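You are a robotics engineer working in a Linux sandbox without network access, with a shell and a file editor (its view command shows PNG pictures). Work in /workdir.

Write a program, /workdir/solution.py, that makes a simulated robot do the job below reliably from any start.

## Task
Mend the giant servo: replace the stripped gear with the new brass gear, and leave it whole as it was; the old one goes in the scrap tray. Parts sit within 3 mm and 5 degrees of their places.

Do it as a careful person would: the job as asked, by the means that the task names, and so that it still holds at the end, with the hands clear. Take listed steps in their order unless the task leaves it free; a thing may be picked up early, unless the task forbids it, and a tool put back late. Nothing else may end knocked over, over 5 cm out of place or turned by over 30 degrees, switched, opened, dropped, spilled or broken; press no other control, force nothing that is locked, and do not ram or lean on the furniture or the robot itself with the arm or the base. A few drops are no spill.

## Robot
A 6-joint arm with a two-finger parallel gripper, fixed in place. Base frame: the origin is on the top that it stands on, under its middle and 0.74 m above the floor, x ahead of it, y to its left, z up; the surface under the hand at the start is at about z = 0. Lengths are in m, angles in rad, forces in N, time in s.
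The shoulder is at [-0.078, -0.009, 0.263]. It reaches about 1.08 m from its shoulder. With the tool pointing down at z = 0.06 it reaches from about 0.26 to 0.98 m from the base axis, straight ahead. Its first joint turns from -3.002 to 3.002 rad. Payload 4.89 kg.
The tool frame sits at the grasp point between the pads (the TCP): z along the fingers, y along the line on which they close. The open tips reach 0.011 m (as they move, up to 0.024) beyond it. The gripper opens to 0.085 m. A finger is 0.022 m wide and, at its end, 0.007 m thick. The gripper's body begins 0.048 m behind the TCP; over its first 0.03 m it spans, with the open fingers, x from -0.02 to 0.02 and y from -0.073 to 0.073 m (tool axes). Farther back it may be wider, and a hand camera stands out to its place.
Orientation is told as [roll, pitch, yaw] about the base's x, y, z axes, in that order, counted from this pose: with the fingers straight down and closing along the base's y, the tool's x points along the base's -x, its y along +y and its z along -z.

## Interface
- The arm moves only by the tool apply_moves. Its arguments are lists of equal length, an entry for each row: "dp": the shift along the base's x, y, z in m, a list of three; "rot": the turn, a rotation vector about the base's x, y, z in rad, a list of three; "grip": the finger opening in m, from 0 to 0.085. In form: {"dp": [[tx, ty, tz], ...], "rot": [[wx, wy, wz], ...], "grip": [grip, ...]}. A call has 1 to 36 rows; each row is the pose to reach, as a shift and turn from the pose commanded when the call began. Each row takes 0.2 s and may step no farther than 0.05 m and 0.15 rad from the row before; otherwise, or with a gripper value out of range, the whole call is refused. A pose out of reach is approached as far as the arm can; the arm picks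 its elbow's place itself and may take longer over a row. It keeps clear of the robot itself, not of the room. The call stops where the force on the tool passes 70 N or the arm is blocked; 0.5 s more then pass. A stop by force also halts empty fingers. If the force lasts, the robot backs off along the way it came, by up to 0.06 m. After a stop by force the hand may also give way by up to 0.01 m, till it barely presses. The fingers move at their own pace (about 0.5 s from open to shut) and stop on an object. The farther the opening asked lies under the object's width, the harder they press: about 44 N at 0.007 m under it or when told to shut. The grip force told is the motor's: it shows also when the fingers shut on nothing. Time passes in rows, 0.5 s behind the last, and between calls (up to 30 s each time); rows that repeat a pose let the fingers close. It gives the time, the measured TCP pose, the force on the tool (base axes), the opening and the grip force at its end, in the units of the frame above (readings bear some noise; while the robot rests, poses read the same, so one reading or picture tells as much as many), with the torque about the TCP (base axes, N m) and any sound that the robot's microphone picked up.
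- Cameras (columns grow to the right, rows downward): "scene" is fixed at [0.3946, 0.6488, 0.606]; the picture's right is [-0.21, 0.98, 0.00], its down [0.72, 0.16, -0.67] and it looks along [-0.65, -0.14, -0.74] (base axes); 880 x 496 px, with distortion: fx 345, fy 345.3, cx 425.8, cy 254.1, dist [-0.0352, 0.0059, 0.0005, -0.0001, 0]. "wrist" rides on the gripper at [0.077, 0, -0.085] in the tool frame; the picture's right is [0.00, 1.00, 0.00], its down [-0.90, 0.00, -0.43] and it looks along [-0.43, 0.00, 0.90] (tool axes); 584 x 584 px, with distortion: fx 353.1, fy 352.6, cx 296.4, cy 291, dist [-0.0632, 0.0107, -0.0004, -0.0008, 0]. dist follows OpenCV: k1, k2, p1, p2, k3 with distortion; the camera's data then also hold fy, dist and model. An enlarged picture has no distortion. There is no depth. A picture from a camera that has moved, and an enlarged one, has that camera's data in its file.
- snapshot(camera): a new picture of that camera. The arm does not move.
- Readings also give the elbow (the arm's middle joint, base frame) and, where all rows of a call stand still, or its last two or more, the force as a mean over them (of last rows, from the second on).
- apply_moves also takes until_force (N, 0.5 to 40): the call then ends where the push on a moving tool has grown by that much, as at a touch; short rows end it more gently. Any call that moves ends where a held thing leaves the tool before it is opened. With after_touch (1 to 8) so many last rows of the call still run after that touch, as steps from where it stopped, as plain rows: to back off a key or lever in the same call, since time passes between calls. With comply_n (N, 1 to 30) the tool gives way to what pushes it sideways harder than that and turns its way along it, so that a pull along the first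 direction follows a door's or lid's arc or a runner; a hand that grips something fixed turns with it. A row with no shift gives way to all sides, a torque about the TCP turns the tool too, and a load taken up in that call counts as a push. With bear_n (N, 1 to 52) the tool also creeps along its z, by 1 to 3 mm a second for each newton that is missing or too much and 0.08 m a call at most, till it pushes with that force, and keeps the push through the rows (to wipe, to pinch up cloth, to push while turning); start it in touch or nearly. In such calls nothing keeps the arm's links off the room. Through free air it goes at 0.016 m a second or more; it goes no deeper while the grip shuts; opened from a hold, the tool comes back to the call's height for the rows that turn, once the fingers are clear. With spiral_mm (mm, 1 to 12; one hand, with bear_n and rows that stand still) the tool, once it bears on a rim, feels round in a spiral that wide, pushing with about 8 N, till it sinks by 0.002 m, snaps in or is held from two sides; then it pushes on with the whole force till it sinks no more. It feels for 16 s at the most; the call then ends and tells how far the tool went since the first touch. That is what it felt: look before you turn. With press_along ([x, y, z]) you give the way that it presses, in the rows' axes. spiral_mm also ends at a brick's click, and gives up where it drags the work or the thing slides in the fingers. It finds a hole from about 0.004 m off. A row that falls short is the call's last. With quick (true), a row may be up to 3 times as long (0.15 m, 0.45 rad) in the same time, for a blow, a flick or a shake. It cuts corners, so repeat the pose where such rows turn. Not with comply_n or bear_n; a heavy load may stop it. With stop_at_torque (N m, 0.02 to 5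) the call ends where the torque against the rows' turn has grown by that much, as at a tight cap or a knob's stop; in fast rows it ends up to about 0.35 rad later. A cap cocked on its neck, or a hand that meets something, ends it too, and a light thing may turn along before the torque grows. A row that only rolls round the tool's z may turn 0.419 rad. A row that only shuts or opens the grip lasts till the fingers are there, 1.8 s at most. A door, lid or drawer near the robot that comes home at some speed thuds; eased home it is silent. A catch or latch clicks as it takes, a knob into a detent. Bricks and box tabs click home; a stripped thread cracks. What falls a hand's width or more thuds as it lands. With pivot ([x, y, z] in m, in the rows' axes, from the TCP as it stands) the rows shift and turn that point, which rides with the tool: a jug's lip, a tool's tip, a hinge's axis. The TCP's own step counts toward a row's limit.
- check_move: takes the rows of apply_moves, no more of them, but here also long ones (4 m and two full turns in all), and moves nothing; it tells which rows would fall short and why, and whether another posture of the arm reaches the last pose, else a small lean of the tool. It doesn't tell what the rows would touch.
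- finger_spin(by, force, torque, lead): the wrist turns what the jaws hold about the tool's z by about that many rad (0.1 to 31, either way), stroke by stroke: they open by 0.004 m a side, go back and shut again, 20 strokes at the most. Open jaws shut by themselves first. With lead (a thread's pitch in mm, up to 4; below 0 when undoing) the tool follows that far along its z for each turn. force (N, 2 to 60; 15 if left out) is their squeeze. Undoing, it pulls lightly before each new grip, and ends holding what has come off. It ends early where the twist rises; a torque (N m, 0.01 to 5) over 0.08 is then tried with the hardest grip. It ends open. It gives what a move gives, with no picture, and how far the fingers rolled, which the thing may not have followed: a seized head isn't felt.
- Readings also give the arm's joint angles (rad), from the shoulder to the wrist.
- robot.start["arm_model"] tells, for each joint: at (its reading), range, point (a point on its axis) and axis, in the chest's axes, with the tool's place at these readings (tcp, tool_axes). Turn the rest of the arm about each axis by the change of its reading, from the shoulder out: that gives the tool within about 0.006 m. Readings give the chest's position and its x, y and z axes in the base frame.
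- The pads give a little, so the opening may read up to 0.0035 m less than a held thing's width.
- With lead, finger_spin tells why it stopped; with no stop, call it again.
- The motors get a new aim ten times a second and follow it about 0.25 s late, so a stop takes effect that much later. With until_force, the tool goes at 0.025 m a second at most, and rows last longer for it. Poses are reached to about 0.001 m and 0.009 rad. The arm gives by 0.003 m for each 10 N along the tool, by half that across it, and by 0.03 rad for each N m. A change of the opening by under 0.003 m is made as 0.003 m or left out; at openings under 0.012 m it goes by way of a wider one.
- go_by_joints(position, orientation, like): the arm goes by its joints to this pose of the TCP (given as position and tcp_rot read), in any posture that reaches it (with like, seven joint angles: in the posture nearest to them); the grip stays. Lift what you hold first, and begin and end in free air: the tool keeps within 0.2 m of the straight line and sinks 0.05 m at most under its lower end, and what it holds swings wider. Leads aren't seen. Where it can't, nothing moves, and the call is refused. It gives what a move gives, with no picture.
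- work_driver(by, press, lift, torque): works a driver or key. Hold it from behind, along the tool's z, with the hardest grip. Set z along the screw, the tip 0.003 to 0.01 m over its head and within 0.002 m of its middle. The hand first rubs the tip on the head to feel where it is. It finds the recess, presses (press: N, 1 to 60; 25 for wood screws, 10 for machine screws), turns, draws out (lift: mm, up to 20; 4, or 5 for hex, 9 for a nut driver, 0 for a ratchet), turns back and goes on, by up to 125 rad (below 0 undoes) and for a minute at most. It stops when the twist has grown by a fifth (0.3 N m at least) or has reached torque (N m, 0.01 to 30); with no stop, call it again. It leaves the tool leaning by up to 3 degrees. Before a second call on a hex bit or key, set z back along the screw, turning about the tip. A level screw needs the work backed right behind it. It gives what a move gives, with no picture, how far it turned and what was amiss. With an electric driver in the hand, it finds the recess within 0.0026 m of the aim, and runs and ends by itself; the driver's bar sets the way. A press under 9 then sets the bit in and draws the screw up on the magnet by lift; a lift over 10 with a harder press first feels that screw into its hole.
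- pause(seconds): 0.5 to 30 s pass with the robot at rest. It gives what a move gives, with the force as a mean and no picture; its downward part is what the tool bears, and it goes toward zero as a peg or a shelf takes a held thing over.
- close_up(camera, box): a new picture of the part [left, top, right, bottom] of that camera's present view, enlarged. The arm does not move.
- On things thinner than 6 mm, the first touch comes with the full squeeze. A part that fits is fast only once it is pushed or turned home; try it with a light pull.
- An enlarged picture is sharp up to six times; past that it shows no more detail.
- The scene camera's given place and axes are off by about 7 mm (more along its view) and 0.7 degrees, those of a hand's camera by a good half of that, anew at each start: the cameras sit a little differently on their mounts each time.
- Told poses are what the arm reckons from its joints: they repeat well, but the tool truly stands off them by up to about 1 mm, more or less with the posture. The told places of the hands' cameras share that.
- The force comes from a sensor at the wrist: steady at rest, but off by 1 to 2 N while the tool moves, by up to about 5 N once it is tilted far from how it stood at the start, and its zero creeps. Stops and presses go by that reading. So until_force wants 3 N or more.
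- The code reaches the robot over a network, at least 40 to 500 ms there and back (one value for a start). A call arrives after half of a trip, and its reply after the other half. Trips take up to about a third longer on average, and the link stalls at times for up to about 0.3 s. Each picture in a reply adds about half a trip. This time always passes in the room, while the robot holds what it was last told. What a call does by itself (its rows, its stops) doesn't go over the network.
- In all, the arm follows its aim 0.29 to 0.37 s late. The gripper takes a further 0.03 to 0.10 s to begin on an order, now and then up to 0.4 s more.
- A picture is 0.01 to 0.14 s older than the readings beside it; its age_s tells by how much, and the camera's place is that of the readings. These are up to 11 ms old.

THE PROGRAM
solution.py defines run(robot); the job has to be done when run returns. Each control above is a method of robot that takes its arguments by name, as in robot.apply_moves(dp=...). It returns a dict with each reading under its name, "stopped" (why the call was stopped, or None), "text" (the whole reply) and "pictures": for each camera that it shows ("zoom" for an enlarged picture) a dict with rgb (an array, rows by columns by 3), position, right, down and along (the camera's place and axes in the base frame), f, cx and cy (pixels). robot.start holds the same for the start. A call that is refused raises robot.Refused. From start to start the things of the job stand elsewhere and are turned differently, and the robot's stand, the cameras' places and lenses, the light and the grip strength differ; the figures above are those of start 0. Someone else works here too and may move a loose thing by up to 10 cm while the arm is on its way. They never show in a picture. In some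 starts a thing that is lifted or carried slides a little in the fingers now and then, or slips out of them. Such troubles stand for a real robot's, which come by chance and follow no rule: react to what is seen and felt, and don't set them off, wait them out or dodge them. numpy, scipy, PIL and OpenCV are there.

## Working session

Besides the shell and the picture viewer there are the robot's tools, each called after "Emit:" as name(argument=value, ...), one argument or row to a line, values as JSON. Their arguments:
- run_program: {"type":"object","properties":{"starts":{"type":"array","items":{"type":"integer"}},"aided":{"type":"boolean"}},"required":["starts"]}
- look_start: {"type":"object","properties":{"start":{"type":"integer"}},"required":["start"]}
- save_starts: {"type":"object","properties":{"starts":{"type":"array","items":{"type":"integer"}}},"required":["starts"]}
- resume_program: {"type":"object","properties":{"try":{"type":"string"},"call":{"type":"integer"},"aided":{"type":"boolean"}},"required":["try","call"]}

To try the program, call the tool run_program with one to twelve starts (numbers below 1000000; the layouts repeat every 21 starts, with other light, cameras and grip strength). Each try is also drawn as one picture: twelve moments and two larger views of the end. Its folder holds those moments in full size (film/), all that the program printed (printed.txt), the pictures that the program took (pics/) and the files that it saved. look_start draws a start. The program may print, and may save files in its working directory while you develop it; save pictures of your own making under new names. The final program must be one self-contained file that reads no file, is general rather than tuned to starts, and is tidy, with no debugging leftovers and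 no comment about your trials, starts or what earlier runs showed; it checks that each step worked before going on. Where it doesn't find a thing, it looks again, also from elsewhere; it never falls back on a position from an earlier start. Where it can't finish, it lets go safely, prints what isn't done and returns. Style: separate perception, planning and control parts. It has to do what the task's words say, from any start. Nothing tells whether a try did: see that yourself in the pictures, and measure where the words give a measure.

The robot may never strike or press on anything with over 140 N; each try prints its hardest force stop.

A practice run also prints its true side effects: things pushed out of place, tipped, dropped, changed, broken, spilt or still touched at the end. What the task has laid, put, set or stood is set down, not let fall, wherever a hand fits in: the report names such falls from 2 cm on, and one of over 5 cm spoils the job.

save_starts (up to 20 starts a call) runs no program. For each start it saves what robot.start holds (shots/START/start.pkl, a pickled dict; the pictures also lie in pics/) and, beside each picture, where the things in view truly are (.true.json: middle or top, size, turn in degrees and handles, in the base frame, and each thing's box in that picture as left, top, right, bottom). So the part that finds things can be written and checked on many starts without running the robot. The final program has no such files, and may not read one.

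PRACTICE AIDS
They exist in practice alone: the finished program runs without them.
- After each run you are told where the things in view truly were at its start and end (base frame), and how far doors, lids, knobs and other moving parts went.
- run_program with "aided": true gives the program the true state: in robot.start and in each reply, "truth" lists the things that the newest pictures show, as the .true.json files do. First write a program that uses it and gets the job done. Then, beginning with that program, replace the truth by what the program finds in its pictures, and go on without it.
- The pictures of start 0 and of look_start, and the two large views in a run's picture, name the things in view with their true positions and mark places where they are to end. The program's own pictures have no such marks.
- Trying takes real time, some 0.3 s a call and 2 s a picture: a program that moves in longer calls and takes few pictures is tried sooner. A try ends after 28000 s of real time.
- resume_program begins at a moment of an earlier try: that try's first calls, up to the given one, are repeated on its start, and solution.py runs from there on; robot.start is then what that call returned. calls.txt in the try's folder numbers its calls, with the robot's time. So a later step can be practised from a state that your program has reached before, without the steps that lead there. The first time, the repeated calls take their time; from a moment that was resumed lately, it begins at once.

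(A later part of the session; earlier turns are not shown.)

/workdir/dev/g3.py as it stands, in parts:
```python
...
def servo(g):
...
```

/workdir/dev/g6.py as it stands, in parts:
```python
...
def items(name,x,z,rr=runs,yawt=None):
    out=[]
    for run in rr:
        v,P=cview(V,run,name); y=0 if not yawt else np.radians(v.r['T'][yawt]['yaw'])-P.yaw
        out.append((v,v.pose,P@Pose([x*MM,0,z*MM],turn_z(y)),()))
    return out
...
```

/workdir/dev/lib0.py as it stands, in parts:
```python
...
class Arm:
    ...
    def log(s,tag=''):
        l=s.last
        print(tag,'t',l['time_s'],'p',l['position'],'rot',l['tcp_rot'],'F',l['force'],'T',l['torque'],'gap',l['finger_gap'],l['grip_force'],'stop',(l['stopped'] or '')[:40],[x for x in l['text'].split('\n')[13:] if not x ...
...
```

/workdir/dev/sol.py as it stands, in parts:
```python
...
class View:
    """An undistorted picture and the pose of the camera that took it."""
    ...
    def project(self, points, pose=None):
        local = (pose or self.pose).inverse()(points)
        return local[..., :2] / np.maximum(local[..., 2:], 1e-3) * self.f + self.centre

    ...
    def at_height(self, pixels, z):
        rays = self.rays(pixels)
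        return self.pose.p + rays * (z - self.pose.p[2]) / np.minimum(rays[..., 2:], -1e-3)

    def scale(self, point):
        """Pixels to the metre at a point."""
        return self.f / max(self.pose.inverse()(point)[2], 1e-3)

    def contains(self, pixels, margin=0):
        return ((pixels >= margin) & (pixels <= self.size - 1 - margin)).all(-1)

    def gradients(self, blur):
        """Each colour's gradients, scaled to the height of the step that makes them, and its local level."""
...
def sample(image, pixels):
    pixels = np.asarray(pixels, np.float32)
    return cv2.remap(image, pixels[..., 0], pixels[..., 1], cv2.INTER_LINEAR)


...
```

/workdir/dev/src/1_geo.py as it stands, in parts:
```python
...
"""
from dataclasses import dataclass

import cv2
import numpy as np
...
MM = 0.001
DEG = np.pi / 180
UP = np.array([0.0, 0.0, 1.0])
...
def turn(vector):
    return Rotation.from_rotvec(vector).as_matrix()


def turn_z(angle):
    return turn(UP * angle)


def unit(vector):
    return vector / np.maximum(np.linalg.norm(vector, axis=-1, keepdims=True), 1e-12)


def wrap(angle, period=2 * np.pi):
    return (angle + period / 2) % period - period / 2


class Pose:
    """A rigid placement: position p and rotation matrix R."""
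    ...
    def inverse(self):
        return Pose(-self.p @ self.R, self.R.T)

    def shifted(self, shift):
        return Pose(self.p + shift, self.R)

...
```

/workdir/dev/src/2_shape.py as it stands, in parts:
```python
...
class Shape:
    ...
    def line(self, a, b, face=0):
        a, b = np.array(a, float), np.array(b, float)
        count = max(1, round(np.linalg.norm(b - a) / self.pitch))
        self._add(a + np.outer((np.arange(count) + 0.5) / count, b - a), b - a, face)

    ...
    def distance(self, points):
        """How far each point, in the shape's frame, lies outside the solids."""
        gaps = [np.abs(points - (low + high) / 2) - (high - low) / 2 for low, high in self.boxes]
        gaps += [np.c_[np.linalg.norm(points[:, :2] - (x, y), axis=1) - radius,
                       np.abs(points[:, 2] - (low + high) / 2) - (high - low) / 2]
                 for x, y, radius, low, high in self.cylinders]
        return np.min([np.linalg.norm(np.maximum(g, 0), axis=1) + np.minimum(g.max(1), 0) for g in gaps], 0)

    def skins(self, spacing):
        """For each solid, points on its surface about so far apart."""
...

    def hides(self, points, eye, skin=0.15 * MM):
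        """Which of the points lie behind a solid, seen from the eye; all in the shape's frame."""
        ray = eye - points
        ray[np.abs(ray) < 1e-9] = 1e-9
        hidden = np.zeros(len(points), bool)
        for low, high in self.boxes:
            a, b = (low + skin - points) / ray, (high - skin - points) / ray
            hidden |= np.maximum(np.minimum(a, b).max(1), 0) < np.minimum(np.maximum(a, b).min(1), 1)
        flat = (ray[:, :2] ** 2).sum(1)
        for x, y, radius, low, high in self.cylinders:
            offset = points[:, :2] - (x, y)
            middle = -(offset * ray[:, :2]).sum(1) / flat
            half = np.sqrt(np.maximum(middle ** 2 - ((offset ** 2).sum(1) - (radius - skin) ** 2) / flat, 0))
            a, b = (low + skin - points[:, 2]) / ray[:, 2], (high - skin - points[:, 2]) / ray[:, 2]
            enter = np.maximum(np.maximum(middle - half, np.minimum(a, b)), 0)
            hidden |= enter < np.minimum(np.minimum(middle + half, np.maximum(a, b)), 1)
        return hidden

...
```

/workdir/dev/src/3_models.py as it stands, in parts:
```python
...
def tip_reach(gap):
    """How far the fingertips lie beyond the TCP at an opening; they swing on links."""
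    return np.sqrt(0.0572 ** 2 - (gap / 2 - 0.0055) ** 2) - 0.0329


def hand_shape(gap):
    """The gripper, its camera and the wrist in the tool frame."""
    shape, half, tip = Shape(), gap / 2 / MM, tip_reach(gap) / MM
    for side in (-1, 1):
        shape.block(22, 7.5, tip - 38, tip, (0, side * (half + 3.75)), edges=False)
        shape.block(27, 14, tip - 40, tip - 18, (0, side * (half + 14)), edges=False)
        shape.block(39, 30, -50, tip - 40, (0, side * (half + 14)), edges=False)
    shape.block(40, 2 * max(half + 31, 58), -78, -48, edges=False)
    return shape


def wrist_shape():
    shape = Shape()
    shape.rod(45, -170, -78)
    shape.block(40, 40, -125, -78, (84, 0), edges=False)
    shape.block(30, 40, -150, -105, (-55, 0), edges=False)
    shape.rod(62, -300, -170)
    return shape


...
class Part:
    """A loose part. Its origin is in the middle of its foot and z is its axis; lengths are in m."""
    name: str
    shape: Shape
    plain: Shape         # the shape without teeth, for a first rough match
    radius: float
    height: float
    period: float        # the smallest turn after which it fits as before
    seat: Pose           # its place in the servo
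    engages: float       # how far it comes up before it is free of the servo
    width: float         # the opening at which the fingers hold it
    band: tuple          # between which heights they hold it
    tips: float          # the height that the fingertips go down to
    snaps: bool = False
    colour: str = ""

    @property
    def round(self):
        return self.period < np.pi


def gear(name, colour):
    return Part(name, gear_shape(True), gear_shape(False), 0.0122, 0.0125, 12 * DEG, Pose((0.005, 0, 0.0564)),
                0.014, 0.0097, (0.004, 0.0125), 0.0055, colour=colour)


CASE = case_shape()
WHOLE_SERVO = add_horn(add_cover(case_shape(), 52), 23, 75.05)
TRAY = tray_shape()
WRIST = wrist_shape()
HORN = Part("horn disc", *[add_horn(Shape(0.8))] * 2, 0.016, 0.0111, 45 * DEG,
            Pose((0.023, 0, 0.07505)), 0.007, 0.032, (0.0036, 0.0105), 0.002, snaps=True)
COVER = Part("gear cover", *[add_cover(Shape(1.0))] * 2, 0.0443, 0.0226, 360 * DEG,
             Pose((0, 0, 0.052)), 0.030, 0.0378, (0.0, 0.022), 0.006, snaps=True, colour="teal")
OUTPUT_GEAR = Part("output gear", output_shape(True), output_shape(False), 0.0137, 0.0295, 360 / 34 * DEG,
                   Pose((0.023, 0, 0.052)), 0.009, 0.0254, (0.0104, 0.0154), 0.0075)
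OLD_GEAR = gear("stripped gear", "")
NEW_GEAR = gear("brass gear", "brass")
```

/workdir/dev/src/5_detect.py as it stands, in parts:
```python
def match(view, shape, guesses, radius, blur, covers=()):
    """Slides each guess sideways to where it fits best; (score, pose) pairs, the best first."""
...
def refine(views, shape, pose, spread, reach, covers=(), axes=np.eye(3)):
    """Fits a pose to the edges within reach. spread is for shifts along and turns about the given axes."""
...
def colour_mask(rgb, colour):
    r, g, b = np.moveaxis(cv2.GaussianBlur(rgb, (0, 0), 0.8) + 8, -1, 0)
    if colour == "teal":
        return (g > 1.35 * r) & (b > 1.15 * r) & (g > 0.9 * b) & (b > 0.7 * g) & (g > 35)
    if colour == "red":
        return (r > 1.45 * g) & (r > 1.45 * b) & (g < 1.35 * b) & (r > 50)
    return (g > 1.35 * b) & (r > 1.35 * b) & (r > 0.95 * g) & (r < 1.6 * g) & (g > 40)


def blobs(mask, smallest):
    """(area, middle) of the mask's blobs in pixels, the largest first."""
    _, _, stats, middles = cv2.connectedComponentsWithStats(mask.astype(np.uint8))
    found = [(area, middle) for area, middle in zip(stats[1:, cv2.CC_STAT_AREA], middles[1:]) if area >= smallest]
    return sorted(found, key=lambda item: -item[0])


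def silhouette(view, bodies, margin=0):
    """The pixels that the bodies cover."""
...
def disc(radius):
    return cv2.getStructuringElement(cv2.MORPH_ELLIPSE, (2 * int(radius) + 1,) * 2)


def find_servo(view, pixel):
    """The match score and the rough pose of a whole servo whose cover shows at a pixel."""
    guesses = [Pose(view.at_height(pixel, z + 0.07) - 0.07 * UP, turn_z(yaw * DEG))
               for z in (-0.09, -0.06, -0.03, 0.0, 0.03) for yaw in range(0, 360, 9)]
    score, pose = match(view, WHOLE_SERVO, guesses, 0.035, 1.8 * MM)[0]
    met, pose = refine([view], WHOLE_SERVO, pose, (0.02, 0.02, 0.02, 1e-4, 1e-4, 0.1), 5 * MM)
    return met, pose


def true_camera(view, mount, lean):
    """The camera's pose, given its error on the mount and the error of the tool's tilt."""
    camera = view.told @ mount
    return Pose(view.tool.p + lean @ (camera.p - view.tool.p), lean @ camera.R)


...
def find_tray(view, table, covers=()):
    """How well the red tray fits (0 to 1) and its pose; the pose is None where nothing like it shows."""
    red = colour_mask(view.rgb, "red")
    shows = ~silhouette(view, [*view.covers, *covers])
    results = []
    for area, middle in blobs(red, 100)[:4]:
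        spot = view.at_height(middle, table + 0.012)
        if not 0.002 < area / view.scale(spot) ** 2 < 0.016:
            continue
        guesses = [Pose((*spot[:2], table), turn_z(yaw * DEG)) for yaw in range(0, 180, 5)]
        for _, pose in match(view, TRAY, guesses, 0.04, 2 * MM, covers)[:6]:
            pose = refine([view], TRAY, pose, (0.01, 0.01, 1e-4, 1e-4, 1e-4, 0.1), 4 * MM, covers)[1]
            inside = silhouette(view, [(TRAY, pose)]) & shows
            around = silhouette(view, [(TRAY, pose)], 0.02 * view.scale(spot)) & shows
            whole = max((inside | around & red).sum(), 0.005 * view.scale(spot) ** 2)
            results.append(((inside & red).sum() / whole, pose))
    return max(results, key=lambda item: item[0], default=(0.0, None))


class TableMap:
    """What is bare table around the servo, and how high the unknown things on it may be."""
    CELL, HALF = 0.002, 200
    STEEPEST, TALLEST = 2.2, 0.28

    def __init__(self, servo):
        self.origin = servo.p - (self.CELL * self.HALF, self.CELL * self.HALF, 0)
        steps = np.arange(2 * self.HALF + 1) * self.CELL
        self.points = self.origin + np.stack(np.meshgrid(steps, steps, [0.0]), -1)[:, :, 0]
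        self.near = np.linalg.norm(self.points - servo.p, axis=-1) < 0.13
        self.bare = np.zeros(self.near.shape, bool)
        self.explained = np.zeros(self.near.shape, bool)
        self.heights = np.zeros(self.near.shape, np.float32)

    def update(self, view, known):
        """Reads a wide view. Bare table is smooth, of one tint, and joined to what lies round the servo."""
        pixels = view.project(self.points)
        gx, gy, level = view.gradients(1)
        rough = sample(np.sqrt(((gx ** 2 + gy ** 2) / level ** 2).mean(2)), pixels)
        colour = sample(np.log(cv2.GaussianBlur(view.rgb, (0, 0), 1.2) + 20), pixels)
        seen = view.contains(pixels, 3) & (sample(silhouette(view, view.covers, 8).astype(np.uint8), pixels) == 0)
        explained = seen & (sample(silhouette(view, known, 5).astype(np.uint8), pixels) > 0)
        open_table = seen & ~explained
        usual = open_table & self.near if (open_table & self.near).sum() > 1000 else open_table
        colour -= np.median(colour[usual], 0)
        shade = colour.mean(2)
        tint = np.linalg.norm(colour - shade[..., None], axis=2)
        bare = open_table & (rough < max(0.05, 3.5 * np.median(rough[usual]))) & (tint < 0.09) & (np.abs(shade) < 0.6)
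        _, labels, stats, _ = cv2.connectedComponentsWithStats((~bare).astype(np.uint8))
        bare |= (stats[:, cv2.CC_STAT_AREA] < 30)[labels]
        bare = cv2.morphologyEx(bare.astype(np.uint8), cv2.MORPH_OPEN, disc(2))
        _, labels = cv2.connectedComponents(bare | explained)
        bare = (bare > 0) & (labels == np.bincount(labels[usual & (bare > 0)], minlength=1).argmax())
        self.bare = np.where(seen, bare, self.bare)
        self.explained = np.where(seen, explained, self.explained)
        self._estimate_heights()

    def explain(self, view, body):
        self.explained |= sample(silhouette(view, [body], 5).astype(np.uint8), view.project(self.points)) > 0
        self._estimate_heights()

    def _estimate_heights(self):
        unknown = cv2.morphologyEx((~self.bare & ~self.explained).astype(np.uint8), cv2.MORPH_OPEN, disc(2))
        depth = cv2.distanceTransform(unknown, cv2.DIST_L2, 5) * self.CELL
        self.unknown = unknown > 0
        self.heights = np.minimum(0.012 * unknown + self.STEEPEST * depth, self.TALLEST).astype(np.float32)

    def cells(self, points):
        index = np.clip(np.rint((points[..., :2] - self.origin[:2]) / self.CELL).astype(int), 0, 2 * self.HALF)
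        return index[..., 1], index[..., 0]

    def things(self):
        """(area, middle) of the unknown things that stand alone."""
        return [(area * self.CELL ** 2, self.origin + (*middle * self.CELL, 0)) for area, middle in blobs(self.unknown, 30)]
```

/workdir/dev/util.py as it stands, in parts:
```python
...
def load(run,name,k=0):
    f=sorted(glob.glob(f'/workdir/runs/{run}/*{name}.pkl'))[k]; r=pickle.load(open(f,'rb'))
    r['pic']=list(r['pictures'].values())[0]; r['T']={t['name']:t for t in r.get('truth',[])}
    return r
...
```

View /workdir/pics/a.png

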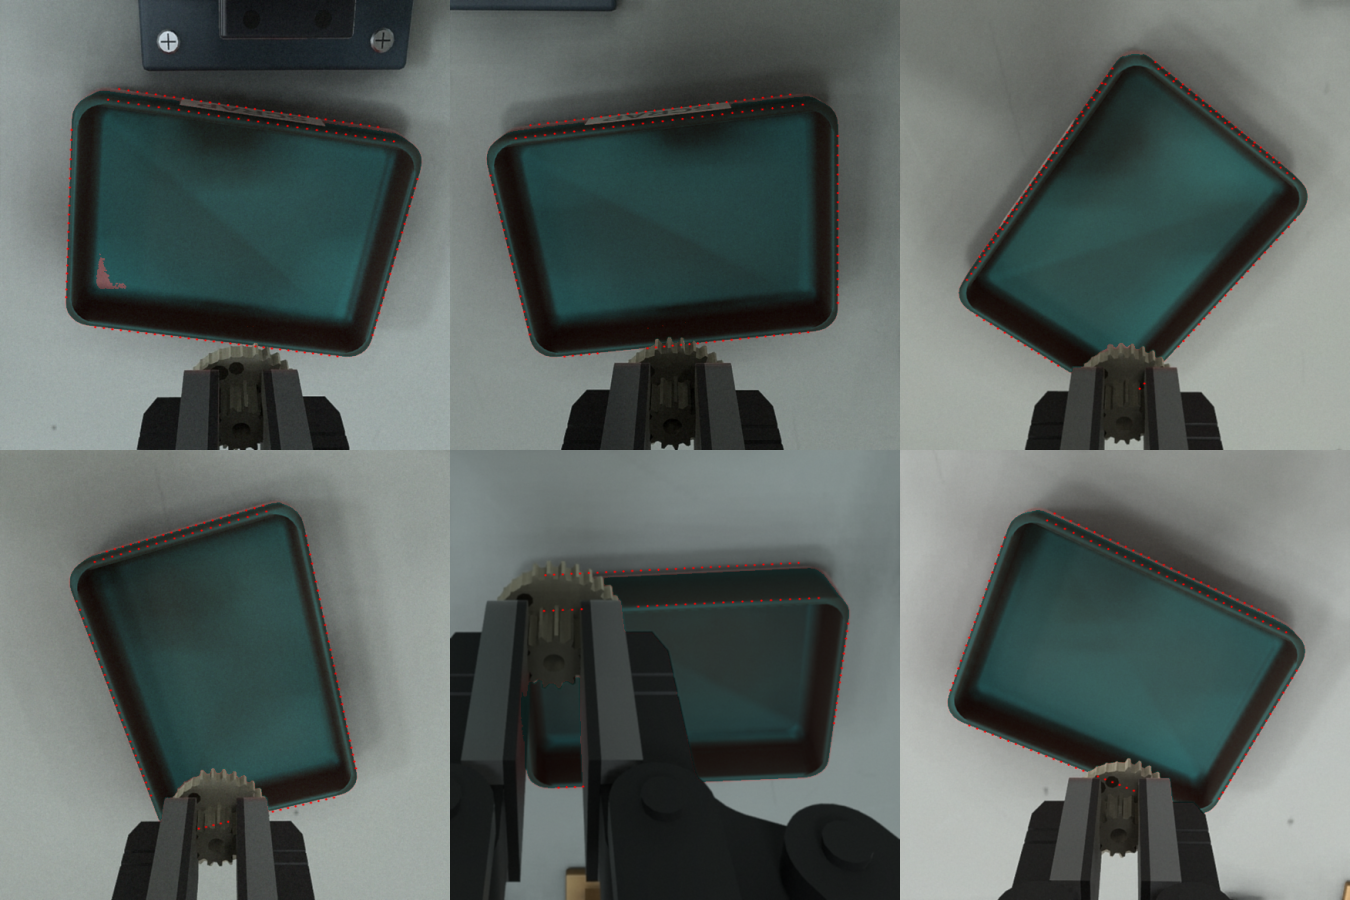

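```bash
cd /workdir/dev; python3 - <<'E'
s=open('src/1_geo.py').read()
s=s.replace('''from dataclasses import dataclass
''','''from dataclasses import dataclass
from functools import cached_property, lru_cache
''')
s=s.replace('''def turn_z(angle):''','''def turn_vector(matrix):
    return Rotation.from_matrix(matrix).as_rotvec()


def turn_z(angle):''')
s=s.replace('''    @property
    def yaw(self):''','''    def raised(self, height):
        return self.shifted(UP * height)

    def upright(self):
        return Pose(self.p, turn_z(self.yaw))

    @property
    def yaw(self):''')
open('src/1_geo.py','w').write(s)

s=open('src/2_shape.py').read()
s=s.replace('''    def hides(self,''','''    @cached_property
    def surface(self):
        return np.vstack(list(self.skins(0.008)))

    def hides(self,''')
open('src/2_shape.py','w').write(s)

s=open('src/3_models.py').read()
s=s.replace('''def hand_shape(gap):
    """The gripper, its camera and the wrist in the tool frame."""''','''@lru_cache(maxsize=64)
def hand_shape(gap):
    """The gripper at an opening, in the tool frame."""''')
s=s.replace('''def wrist_shape():
''','''def wrist_shape():
    """The hand camera and the wrist, in the tool frame."""
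''')
s=s.replace('''    snaps: bool = False
''','''    push: float = 0.0    # the force that snaps it home, if it needs one
''')
s=s.replace('0.002, snaps=True)','0.002, push=22)').replace('0.006, snaps=True, colour','0.006, push=31, colour')
s=s.replace('''        return self.period < np.pi
''','''        return self.period < np.pi

    @property
    def opening(self):
        return self.width + 0.016

    def middle(self, pose):
        return pose((0, 0, self.height / 2))
''')
open('src/3_models.py','w').write(s)

s=open('src/5_detect.py').read()
s=s.replace("(r > 1.45 * g) & (r > 1.45 * b) & (g < 1.35 * b) & (r > 50)","(r > 1.33 * g) & (r > 1.33 * b) & (g < 1.3 * b) & (r > 40)")
s=s.replace('''def find_servo(view, pixel):''','''def colour_spots(view, colour, z, smallest, largest):
    """Where patches of a colour lie, if at a height z, whose area is within bounds there."""
    spots = [(area, view.at_height(middle, z)) for area, middle in blobs(colour_mask(view.rgb, colour), 12)]
    return [spot for area, spot in spots if smallest < area / view.scale(spot) ** 2 < largest]


def is_brass(view, part, pose):
    """Whether the greater part of a gear shows brass."""
    shows = silhouette(view, [(part.shape, pose)]) & ~silhouette(view, view.covers)
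    return colour_mask(view.rgb, "brass")[shows].sum() > 0.4 * shows.sum()


def find_servo(view, spot):''')
s=s.replace('''    """The match score and the rough pose of a whole servo whose cover shows at a pixel."""
    guesses = [Pose(view.at_height(pixel, z + 0.07)''','''    """The share of its edges met and the rough pose of a whole servo whose cover shows toward a spot."""
    guesses = [Pose(view.at_height(view.project(spot), z + 0.07)''')
s=s.replace('''    score, pose = match(view, WHOLE_SERVO, guesses, 0.035, 1.8 * MM)[0]
    met, pose = refine([view], WHOLE_SERVO, pose, (0.02, 0.02, 0.02, 1e-4, 1e-4, 0.1), 5 * MM)
    return met, pose
''','''    pose = match(view, WHOLE_SERVO, guesses, 0.035, 1.8 * MM)[0][1]
    return refine([view], WHOLE_SERVO, pose, (0.02, 0.02, 0.02, 1e-4, 1e-4, 0.1), 5 * MM)
''')
s=s.replace('''    for area, middle in blobs(red, 100)[:4]:
        spot = view.at_height(middle, table + 0.012)
        if not 0.002 < area / view.scale(spot) ** 2 < 0.016:
            continue
''','''    for spot in colour_spots(view, "red", table + 0.012, 0.002, 0.016):
''')
old=s[s.index('class TableMap'):]
new='''class TableMap:
    """What is bare table around the servo, and how high the unknown things on it may be."""
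    CELL, HALF = 0.002, 200
    STEEPEST, LOWEST, TALLEST = 2.5, 0.012, 0.28

    def __init__(self, servo):
        self.origin = servo.p - (self.CELL * self.HALF, self.CELL * self.HALF, 0)
        steps = np.arange(2 * self.HALF + 1) * self.CELL
        self.points = self.origin + np.stack(np.meshgrid(steps, steps, [0.0]), -1)[:, :, 0]
        self.bare = np.zeros(self.points.shape[:2], bool)
        self.explained = np.zeros_like(self.bare)
        self.depth = self.room = None

    def update(self, view, known):
        """Reads a wide view. Bare table is smooth, of one tint, and all of one piece with the known bodies."""
        pixels = view.project(self.points)

        def read(mask):
            return sample(mask.astype(np.uint8), pixels) > 0

        gx, gy, level = view.gradients(1)
        rough = sample(np.sqrt(((gx ** 2 + gy ** 2) / level ** 2).mean(2)), pixels)
        colour = sample(np.log(level - 20), pixels)
        steep = unit(view.pose.p - self.points)[..., 2] > 0.6
        seen = view.contains(pixels, 3) & steep & ~read(silhouette(view, view.covers, 8))
        explained = seen & read(silhouette(view, known, 3 + 0.003 * view.scale(view.tool.p - UP * view.tool.p[2])))
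        open_table = seen & ~explained
        usual = open_table & self.bare
        if usual.sum() < 1000:
            usual = open_table & (np.linalg.norm(self.points - self.points[self.HALF, self.HALF], axis=-1) < 0.13)
        if usual.sum() < 200:
            return
        colour -= np.median(colour[usual], 0)
        shade = colour.mean(2)
        tint = np.linalg.norm(colour - shade[..., None], axis=2)
        bare = open_table & (rough < max(0.05, 3.5 * np.median(rough[usual]))) & (tint < 0.09) & (np.abs(shade) < 0.6)
        _, labels, stats, _ = cv2.connectedComponentsWithStats((~bare).astype(np.uint8))
        bare |= (stats[:, cv2.CC_STAT_AREA] < 30)[labels]
        bare = np.where(seen, cv2.morphologyEx(bare.astype(np.uint8), cv2.MORPH_OPEN, disc(2)) > 0, self.bare)
        self.explained = np.where(seen, explained, self.explained)
        _, labels = cv2.connectedComponents((bare | self.explained).astype(np.uint8))
        self.bare = bare & (labels == np.bincount(labels[bare], minlength=1).argmax())
        unknown = cv2.morphologyEx((~self.bare & ~self.explained).astype(np.uint8), cv2.MORPH_OPEN, disc(2))
        self.depth = self._distance(unknown) - self._distance(1 - unknown)
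        self.room = self._distance(cv2.morphologyEx(self.bare.astype(np.uint8), cv2.MORPH_CLOSE, disc(2)))

    def _distance(self, mask):
        return cv2.distanceTransform(mask, cv2.DIST_L2, 5) * self.CELL

    def cells(self, points):
        index = np.clip(np.rint((points[..., :2] - self.origin[:2]) / self.CELL).astype(int), 0, 2 * self.HALF)
        return index[..., 1], index[..., 0]

    def clearance(self, points):
        """How far the points stay from the unknown things, taken as heaps with steep sides."""
        depth, z = self.depth[self.cells(points)], points[:, 2] - self.origin[2]
        slope = (z - self.LOWEST - self.STEEPEST * depth) / np.hypot(1, self.STEEPEST)
        return np.max([-depth, slope, z - self.TALLEST], 0).min()


class Bench:
    """What is known of the table: the servo, the tray, where each part lies, and a map of the rest."""

    def __init__(self, servo):
        self.servo, self.table, self.tray = servo, servo.p[2], None
        self.seats = {part: servo @ part.seat for part in (HORN, COVER, OUTPUT_GEAR, OLD_GEAR, NEW_GEAR)}
        self.places = {part: seat for part, seat in self.seats.items() if part is not NEW_GEAR}
        self.map = TableMap(servo)

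    def bodies(self, but=None):
        fixed = [(CASE, self.servo)] + ([(TRAY, self.tray)] if self.tray else [])
        return fixed + [(part.shape, pose) for part, pose in self.places.items() if part is not but]

    def seated(self, part):
        if part not in self.places:
            return False
        error = self.seats[part].inverse() @ self.places[part]
        return np.linalg.norm(error.p) < 0.002 and error.tilt < 3 * DEG

    def on_table(self, part):
        return part in self.places and abs(self.places[part].p[2] - self.table) < 0.003

    def in_tray(self, part):
        if part not in self.places or self.tray is None:
            return False
        return (np.abs(self.tray.inverse()(part.middle(self.places[part]))) < (0.048, 0.033, 0.022)).all()
'''
s=s.replace(old,new)
s=s.replace("3 + 0.003 * view.scale(view.tool.p - UP * view.tool.p[2])","3 + 0.003 * view.f / (view.pose.p - self.origin)[2]")
open('src/5_detect.py','w').write(s)
E
cat > src/6_plan.py <<'E'
# ======================================================================= Planning

DOWN = np.diag([-1.0, 1.0, -1.0])
CARRY_HEIGHT = 0.135      # of the TCP over the table; a held part then clears the servo
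SURVEY_HEIGHT = 0.33
FINGER_WIDTH = 0.022


class Trouble(Exception):
    """A step did not work out."""


def tool_axes(yaw, pitch=0.0):
    """The tool's axes with the fingers down, pitched about the line on which they close."""
    return turn_z(yaw) @ turn((0, pitch, 0)) @ DOWN


def tool_yaw(tool):
    return Pose(R=tool.R @ DOWN).yaw


class Kinematics:
    """The arm's joints, in the posture that it starts in."""
    MARGIN = 0.2

    def __init__(self, start):
        model = start["arm_model"]
        chest = Pose(start["chest position"], np.array(start["chest axes"]).T)
        limits = np.array(model["range"])
        moving = limits[:, 1] > limits[:, 0]
        self.low, self.high = (limits[moving] + (self.MARGIN, -self.MARGIN)).T
        self.at = np.array(model["at"])[moving]
        self.points, self.axes = chest(model["point"])[moving], unit(np.array(model["axis"])[moving] @ chest.R.T)
        self.home = chest @ Pose(model["tcp"], Rotation.from_matrix(np.array(model["tool_axes"]).T).as_matrix())

    def _forward(self, angles):
        frame, points, axes = Pose(), [], []
        for point, axis, R in zip(self.points, self.axes, turn(self.axes * (angles - self.at)[:, None])):
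            points.append(frame(point))
            axes.append(frame.R @ axis)
            frame = frame @ Pose(point - R @ point, R)
        tool = frame @ self.home
        return tool, np.c_[np.cross(axes, tool.p - points), 0.3 * np.array(axes)].T

    def outward(self, point):
        return unit((point - self.points[0]) * (1, 1, 0))

    def solve(self, goal):
        """The joint angles that put the tool at a goal, or None if it is out of reach."""
        a, b = self.outward(self.home.p), self.outward(goal.p)
        swing = np.arctan2(np.cross(a, b)[2], a @ b)
        angles = self.at.copy()
        angles[0] += swing * self.axes[0, 2]
        angles[-1] += wrap(tool_yaw(goal) - tool_yaw(self.home) - swing) * self.axes[-1, 2]
        for _ in range(20):
            tool, jacobian = self._forward(angles)
            error = np.r_[goal.p - tool.p, 0.3 * turn_vector(goal.R @ tool.R.T)]
            if np.linalg.norm(error) < 1e-4:
                angles[[0, -1]] = wrap(angles[[0, -1]])
                return angles if ((angles >= self.low) & (angles <= self.high)).all() else None
            step = np.linalg.solve(jacobian.T @ jacobian + 1e-5 * np.eye(len(angles)), jacobian.T @ error)
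            angles += step / max(1.0, np.abs(step).max() / 0.5)
            angles[1:-1] = np.clip(angles[1:-1], self.low[1:-1], self.high[1:-1])
        return None

    def reaches(self, *goals):
        return all(self.solve(goal) is not None for goal in goals)

    def way(self, start, goal, step, swing=0.13):
        """Poses along the straight line to a goal, turning the way round that the wrist can."""
        spin = wrap(tool_yaw(goal) - tool_yaw(start))
        ends = (self.solve(start), self.solve(goal)) if abs(spin) > 0.2 else (None,)
        if all(end is not None for end in ends):
            by_joints = (ends[1] - ends[0])[[0, -1]] @ self.axes[[0, -1], 2]
            spin = by_joints + wrap(spin - by_joints)
        rest = turn_vector((turn_z(spin) @ start.R).T @ goal.R)
        count = int(max(np.linalg.norm(goal.p - start.p) / step, (abs(spin) + np.linalg.norm(rest)) / swing)) + 1
        return [Pose(start.p + share * (goal.p - start.p), turn_z(share * spin) @ start.R @ turn(share * rest))
                for share in np.arange(1, count + 1) / count]

    def leanings(self, point):
        """Turns that lean the tool ever farther away from the base, which gains reach."""
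        return [turn(np.cross(self.outward(point), UP) * angle * DEG) for angle in range(0, 41, 5)]

    def view(self, point, height, yaw, pitch=0.0):
        """A reachable pose at a height over a point, with the fingers pointing at it."""
        for lean in self.leanings(point):
            R = lean @ tool_axes(yaw, pitch)
            tool = Pose(point + R[:, 2] * height / R[2, 2], R)
            if self.reaches(tool):
                return tool
        return None


class Planner:
    """Chooses poses of the tool. A load is (part, its pose in the tool frame), or None."""

    def __init__(self, kinematics, bench, heading):
        self.kinematics, self.bench, self.heading = kinematics, bench, heading

    def clearance(self, tool, gap, load=None, but=None):
        """How far the hand and its load stay from everything but the table and the given part."""
        points = [hand_shape(round(gap, 3)).surface, WRIST.surface]
        if load:
            points.append(load[1](load[0].shape.surface))
        points = tool(np.vstack(points))
        gaps = [self.bench.map.clearance(points)]
        low = points[points[:, 2] < self.bench.table + 0.11]
        if len(low):
            gaps += [shape.distance(pose.inverse()(low)).min() for shape, pose in self.bench.bodies(but)]
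        return min(gaps)

    def carrying(self, tool):
        return Pose((*tool.p[:2], max(tool.p[2], self.bench.table + CARRY_HEIGHT)), tool.R)

    def route(self, start, goal, gap, load):
        """Poses to go through: up, across over everything, and down to the goal."""
        for height in np.arange(CARRY_HEIGHT, SURVEY_HEIGHT + 0.01, 0.04):
            ends = [pose.raised(max(0.0, self.bench.table + height - pose.p[2])) for pose in (start, goal)]
            way = self.kinematics.way(*ends, step=0.03, swing=0.3)
            least = min(0.01, self.clearance(start, gap, load), self.clearance(goal, gap, load)) - 0.002
            if all(self.clearance(tool, gap, load) > max(least, 0.0) for tool in way[:-1]):
                break
        return [*ends, goal]

    def view(self, point, height, gap, load=None, yaw=None):
        """A pose over a point of the table, no lower than a height, from which the camera sees it."""
        point = np.array([*point[:2], self.bench.table])
        for higher in (0.0, 0.05, 0.1, 0.2):
            for offset in (0, 0.5, -0.5, 1.0, -1.0, 1.5, -1.5):
                tool = self.kinematics.view(point, height + higher, (self.heading if yaw is None else yaw) + offset)
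                if tool is not None and self.clearance(tool, gap, load) > 0.01:
                    return tool
        raise Trouble("no free pose to look from")

    @staticmethod
    def grip(part, place, yaw, pitch=0.0):
        """The tool's pose for holding an upright part by its band."""
        R, band = tool_axes(yaw, pitch), np.mean(part.band)
        to_tips = (band - part.tips - FINGER_WIDTH / 2 * abs(np.sin(pitch))) / np.cos(pitch)
        return Pose(place((0, 0, band)) + R[:, 2] * (to_tips - tip_reach(part.width)), R)

    def square(self, part, place):
        """The yaw at which to hold a part so that it goes into the servo with the hand's usual heading."""
        return self.heading + (0.0 if part.round else wrap(place.yaw - self.bench.servo.yaw))

    def choose_grip(self, part):
        """The yaw and pitch of the plainest grip on a part that the arm reaches and that has room."""
        place = self.bench.places[part]
        square = self.square(part, place)
        if self.bench.seated(part):
            return square, 0.0
        offsets = np.arange(-180, 180, 10 if part.round else 180) * DEG
        options = sorted((0.002 * abs(offset) + 0.03 * abs(pitch) + 0.006 * (pitch != 0), square + offset, pitch)
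                         for offset in offsets for pitch in np.array([0, 7, -7, 14, -14, 21, -21, 28, -28]) * DEG)
        best, best_cost = None, np.inf
        for cost, yaw, pitch in options:
            if cost >= best_cost:
                break
            tool = self.grip(part, place, yaw, pitch)
            room = self.clearance(tool, part.opening, but=part)
            cost += 3 * max(0.0, 0.004 - room)
            if room > -0.003 and cost < best_cost and self.kinematics.reaches(tool, self.carrying(tool)):
                best, best_cost = (yaw, pitch), cost
        if best is None:
            raise Trouble(f"no way to grip the {part.name}")
        return best

    def standing(self, load, point, yaw):
        """The tool's pose, near a yaw, that stands its load upright at a point."""
        return Pose(point, (Pose(R=tool_axes(yaw)) @ load[1]).upright().R) @ load[1].inverse()

    def fits(self, load, spot, tool):
        """Whether a part can be stood at a spot with the tool's pose and be taken from there again."""
        part, place = load[0], tool @ load[1]
        again = self.grip(part, place, self.square(part, place))
        return (self.bench.map.room[self.bench.map.cells(spot)] > part.radius + 0.012
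                and self.clearance(tool, part.opening, load) > 0.008
                and self.clearance(again, part.opening) > 0.008
                and self.kinematics.reaches(tool, self.carrying(tool), again.shifted(
                    0.02 * self.kinematics.outward(spot))))

    def choose_spot(self, load):
        """A roomy spot of bare table near the servo, and the tool's pose that stands the load there."""
        part, table_map = load[0], self.bench.map
        spots, room = table_map.points[::5, ::5].reshape(-1, 3), table_map.room[::5, ::5].ravel()
        for shape, pose in self.bench.bodies():
            room = np.minimum(room, shape.distance(pose.inverse()(spots + UP * 0.004)))
        away = np.linalg.norm(spots - self.bench.servo.p, axis=1)
        cost = away + 3 * np.maximum(0.0, part.radius + 0.04 - room) + 0.3 * (
            (spots - self.bench.servo.p) @ self.kinematics.outward(self.bench.servo.p))
        usable = np.flatnonzero((room > part.radius + 0.012) & (away < 0.26))
        for index in usable[np.argsort(cost[usable])][:150]:
            for offset in (0, 0.8, -0.8, 1.6, -1.6):
                tool = self.standing(load, spots[index], self.heading + offset)
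                if self.fits(load, spots[index], tool):
                    return spots[index], tool
        raise Trouble(f"no free spot for the {part.name}")

    def into_tray(self, load):
        """The tool's pose that sets its load on the tray's floor, leaning no more than the reach demands."""
        part, tray = load[0], self.bench.tray
        spots = sorted(((x, y, 0.004) for x in (0, -0.014, 0.014, -0.027, 0.027) for y in (0, -0.012, 0.012)),
                       key=lambda spot: np.hypot(*spot[:2]))
        for lean in self.kinematics.leanings(tray.p):
            for spot in tray(spots):
                for offset in (0, 0.5, -0.5, 1.0, -1.0, 1.6, -1.6):
                    place = Pose(spot, lean @ (self.standing(load, spot, self.heading + offset) @ load[1]).R)
                    tool = place.raised(spot[2] - place(part.shape.surface)[:, 2].min()) @ load[1].inverse()
                    if not self.kinematics.reaches(tool, self.carrying(tool)):
                        break
                    if self.clearance(tool.raised(0.004), part.opening, load) > 0.003:
                        return tool
        raise Trouble("no way into the tray")

    def into_seat(self, load):
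        """The tool's pose that puts its load in its seat, or None if it is held too far askew for that."""
        part, held = load
        seat = self.bench.seats[part]
        yaw = (Pose(R=tool_axes(self.heading)) @ held).yaw
        tool = Pose(seat.p, turn_z(yaw + wrap(seat.yaw - yaw, part.period))) @ held.inverse()
        askew = np.linalg.norm(turn_vector(tool.R @ tool_axes(self.heading).T)) > 6 * DEG + part.period % np.pi / 2
        leans = Pose(R=tool.R @ DOWN).tilt > 6 * DEG
        return None if askew or leans or not self.kinematics.reaches(tool) else tool
E
cat > src/7_control.py <<'E'
# ======================================================================= Control

WIDEST = 0.085


class Dropped(Trouble):
    """The held part has left the fingers."""


class Arm:
    """Moves the tool to poses in the base frame and keeps track of what it holds."""

    def __init__(self, robot):
        self.robot, self.reading = robot, robot.start
        self.kinematics = Kinematics(robot.start)
        self.lean = np.eye(3)
        self.opening = min(self.gap, WIDEST)
        self.load = None
        self.sounds = ""
        self._aim = self.told

    @property
    def told(self):
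        return Pose(self.reading["position"], Rotation.from_euler("xyz", self.reading["tcp_rot"]).as_matrix() @ DOWN)

    @property
    def pose(self):
        """The measured pose, with the error of the tool's tilt taken out."""
        return Pose(self.told.p, self.lean @ self.told.R)

    @property
    def aim(self):
        return Pose(self._aim.p, self.lean @ self._aim.R)

    @property
    def gap(self):
        return self.reading["finger_gap"]

    @property
    def force(self):
        return np.array(self.reading["force"])

    def _send(self, poses, **options):
        start = self._aim
        self.reading = self.robot.apply_moves(
            dp=[(pose.p - start.p).tolist() for pose in poses],
            rot=[turn_vector(pose.R @ start.R.T).tolist() for pose in poses],
            grip=[self.opening] * len(poses), **options)
        self._aim = poses[-1]
        self.sounds += "".join(line for line in self.reading["text"].splitlines() if line.startswith("heard"))
        stop, told = self.reading["stopped"] or "", self.told
        touched = "as was asked" in stop
        if touched:
            along = unit(poses[-1].p - start.p)
            nearest = min(poses, key=lambda pose: np.linalg.norm(pose.p - told.p))
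            self._aim = Pose(start.p + along * ((told.p - start.p) @ along), nearest.R)
        error = self._aim.inverse() @ told
        astray = np.linalg.norm(error.p) > 0.015 or np.linalg.norm(turn_vector(error.R)) > 0.06
        if astray or (stop and not touched) or "spiral_mm" in options:
            self._aim = told
        self._check_load()
        if (astray or stop) and not touched and "spiral_mm" not in options:
            raise Trouble(f"the arm did not get there ({stop or 'out of reach'})")
        return touched

    def _check_load(self):
        if self.load and (self.gap < self.load[0].width - 0.004 or "left the tool" in (self.reading["stopped"] or "")):
            raise Dropped(f"the {self.load[0].name} slipped out of the fingers")

    def move(self, *goals, step=0.04, touch=None, rest=0):
        """Goes through the goals in straight lines, or until a touch of so many N; tells if there was one."""
        poses = [self._aim]
        for goal in goals:
            goal = Pose(goal.p, self.lean.T @ goal.R)
            if np.linalg.norm(goal.p - poses[-1].p) + np.linalg.norm(goal.R - poses[-1].R) > 1e-5:
                poses += self.kinematics.way(poses[-1], goal, step)
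        poses = poses[1:] + poses[-1:] * rest
        options = {"until_force": touch} if touch else {}
        return any(self._send(poses[first:first + 22], **options) for first in range(0, len(poses), 22))

    def settle(self, goal):
        """Goes to a nearby goal and takes out what the measured pose is still off by."""
        self.move(goal, step=0.004, rest=2)
        error = self.pose.p - goal.p
        if np.linalg.norm(error) > 0.25 * MM:
            self._aim = self._aim.shifted(error)
            self.move(goal, rest=2)

    def lower(self, goal, touch, beyond=0.003):
        """Sinks gently to a little under a goal; tells how far over it there was a touch, or None."""
        if self.aim.p[2] > goal.p[2] + 0.012 and self.move(goal.raised(0.006), step=0.005, touch=touch + 2):
            return self.pose.p[2] - goal.p[2]
        return self.pose.p[2] - goal.p[2] if self.move(goal.raised(-beyond), step=0.002, touch=touch) else None

    def feel_for_hole(self):
        self._send([self._aim] * 10, bear_n=6, spiral_mm=3)

    def ease_off(self, free):
        """Comes up until the tool bears no more than the force that it read when it was free."""
        for _ in range(4):
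            excess = (self.force - free)[2]
            if excess < 3:
                break
            self.move(self.aim.raised(0.0003 * excess), step=0.002, rest=1)

    def set_grip(self, opening):
        self.opening = float(np.clip(opening, 0, WIDEST))
        self._send([self._aim])

    def release(self, opening):
        self.load = None
        self.set_grip(opening)

    def wait(self, seconds):
        self.reading = self.robot.pause(seconds=seconds)
        self._check_load()


class Eye:
    """The hand camera."""

    def __init__(self, robot, arm):
        self.robot, self.arm = robot, arm
        self.lens = View(robot.start["pictures"]["wrist"])
        self.nominal = arm.told.inverse() @ self.lens.told
        self.mount = Pose()

    def place(self, view):
        """Gives a view its true pose, and the hand and its load as what covers it."""
        told = view.told @ self.nominal.inverse()
        view.tool = Pose(told.p, self.arm.lean @ told.R)
        view.pose = true_camera(view, self.mount, self.arm.lean)
        view.covers = [(hand_shape(round(self.arm.gap, 4)), view.tool)]
        return view

    def wide(self):
        view = self.place(View(self.robot.snapshot(camera="wrist")["pictures"]["wrist"]))
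        if self.arm.load:
            view.covers.append((self.arm.load[0].shape, view.tool @ self.arm.load[1]))
        return view

    def close(self, point, radius):
        """An enlarged view of what lies within a radius of a point."""
        camera = self.arm.told @ self.nominal @ self.mount
        half = np.clip(self.lens.f * radius / max(camera.inverse()(point)[2], 0.05), 49, self.lens.size.min() / 2 - 1)
        middle = np.clip(self.lens.project(point, camera), half, self.lens.size - 1 - half)
        box = [int(side) for side in (*(middle - half), *(middle + half))]
        return self.place(View(self.robot.close_up(camera="wrist", box=box)["pictures"]["zoom"]))
E
python3 - <<'E'
import pickle,numpy as np
s=pickle.load(open('/workdir/shots/0/start.pkl','rb')); print({k:v for k,v in s['pictures']['wrist'].items() if k!='rgb'})
r=pickle.load(open('/workdir/runs/008_start5/03_cal0.pkl','rb')); print({k:v for k,v in r['pictures']['zoom'].items() if k!='rgb'}); print(r['arm']); print(r['text'])
E
```

```text
{'position': array([-0.1849,  0.5014,  0.4595]), 'right': array([1.7e-03, 1.0e+00, 2.0e-04]), 'down': array([ 0.9048, -0.0017,  0.426 ]), 'along': array([ 4.260e-01, -6.000e-04, -9.048e-01]), 'f': 353.1, 'cx': 296.4, 'cy': 291.0, 'fy': 352.6, 'dist': array([-0.0632,  0.0107, -0.0004, -0.0008,  0.    ]), 'model': 'radial', 'age_s': 0.098}
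{'position': array([ 0.4428, -0.1569,  0.2446]), 'right': array([0.e+00, 1.e+00, 8.e-04]), 'down': array([ 9.035e-01, -3.000e-04,  4.287e-01]), 'along': array([ 4.287e-01,  7.000e-04, -9.035e-01]), 'f': 799.5, 'cx': 293.6, 'cy': 349.1, 'age_s': 0.028}
{'stopped': None, 'time_s': 6.1, 'position': [0.5203, -0.1571, 0.1598], 'tcp_rot': [0.002, 0.004, 0.0], 'force': [-0.3, 0.2, 0.1], 'torque': [-0.03, -0.04, 0.01], 'finger_gap': 0.085, 'grip_force': 0.0, 'joint angles': [-0.607, 0.213, 0.0, 2.14, 2.349, 1.571, -0.607], 'elbow': [0.1381, -0.0459, 0.6781], "joints allow a turn about the tool's z of": [3.665, -2.443], 'chest position': [-0.0, 0.0, 0.2629], 'chest axes': [[1.0, 0.0, 0.0], [0.0, 1.0, 0.0], [0.0, 0.0, 1.0]], 'truth': [{'name': 'new brass gear', 'centre': [0.593, -0.29, 0.006], 'size': [0.023, 0.023, 0.012], 'yaw': -19.0, 'tilt': 0, 'foot_top_z': [0.0, 0.013]}, {'name': 'gear cover', 'centre': [0.52, -0.157, 0.063], 'size': [0.08, 0.038, 0.022], 'yaw': 0.0, 'tilt': 0, 'foot_top_z': [0.052, 0.074]}, {'name': 'horn disc', 'centre': [0.543, -0.157, 0.081], 'size': [0.032, 0.032, 0.011], 'yaw': 0.0, 'tilt': 0, 'foot_top_z': [0.075, 0.086]}, {'name': 'scrap tray', 'top': [0.634, -0.17, 0.004], 'size': [0.1, 0.07], 'yaw': -98.0}, {'name': 'scrap tray', 'centre': [0.634, -0.17, 0.011], 'size': [0.11, 0.08, 0.022], 'yaw': -98.0, 'tilt': 0, 'foot_top_z': [0.0, 0.022]}, {'name': 'servo leaflet', 'centre': [0.587, 0.074, 0.133], 'size': [0.42, 0.193, 0.265], 'yaw': 0.0, 'tilt': 0, 'foot_top_z': [0.0, 0.265]}, {'name': 'rover aerial', 'centre': [0.827, -0.105, 0.044], 'size': [0.013, 0.013, 0.08], 'yaw': 0.0, 'tilt': 0, 'foot_top_z': [0.004, 0.084]}, {'name': 'aerial block', 'centre': [0.827, -0.105, 0.007], 'size': [0.044, 0.044, 0.014], 'yaw': 0.0, 'tilt': 0, 'foot_top_z': [0.0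, 0.014]}, {'name': 'rover receiver', 'centre': [0.833, -0.177, 0.008], 'size': [0.034, 0.022, 0.015], 'yaw': -10.0, 'tilt': 0, 'foot_top_z': [0.0, 0.015]}, {'name': 'rover wheel', 'centre': [0.905, -0.16, 0.032], 'size': [0.055, 0.055, 0.02], 'yaw': -157.0, 'tilt': 90, 'foot_top_z': [0.005, 0.06]}, {'name': 'motor clamp', 'centre': [0.931, -0.088, 0.017], 'size': [0.076, 0.016, 0.021], 'yaw': 0.0, 'tilt': 0, 'foot_top_z': [0.006, 0.027]}, {'name': 'wheel rack', 'centre': [0.931, -0.106, 0.009], 'size': [0.096, 0.172, 0.018], 'yaw': 0.0, 'tilt': 0, 'foot_top_z': [0.0, 0.018]}]}
2.26 times; it has an f, cx and cy of its own
```

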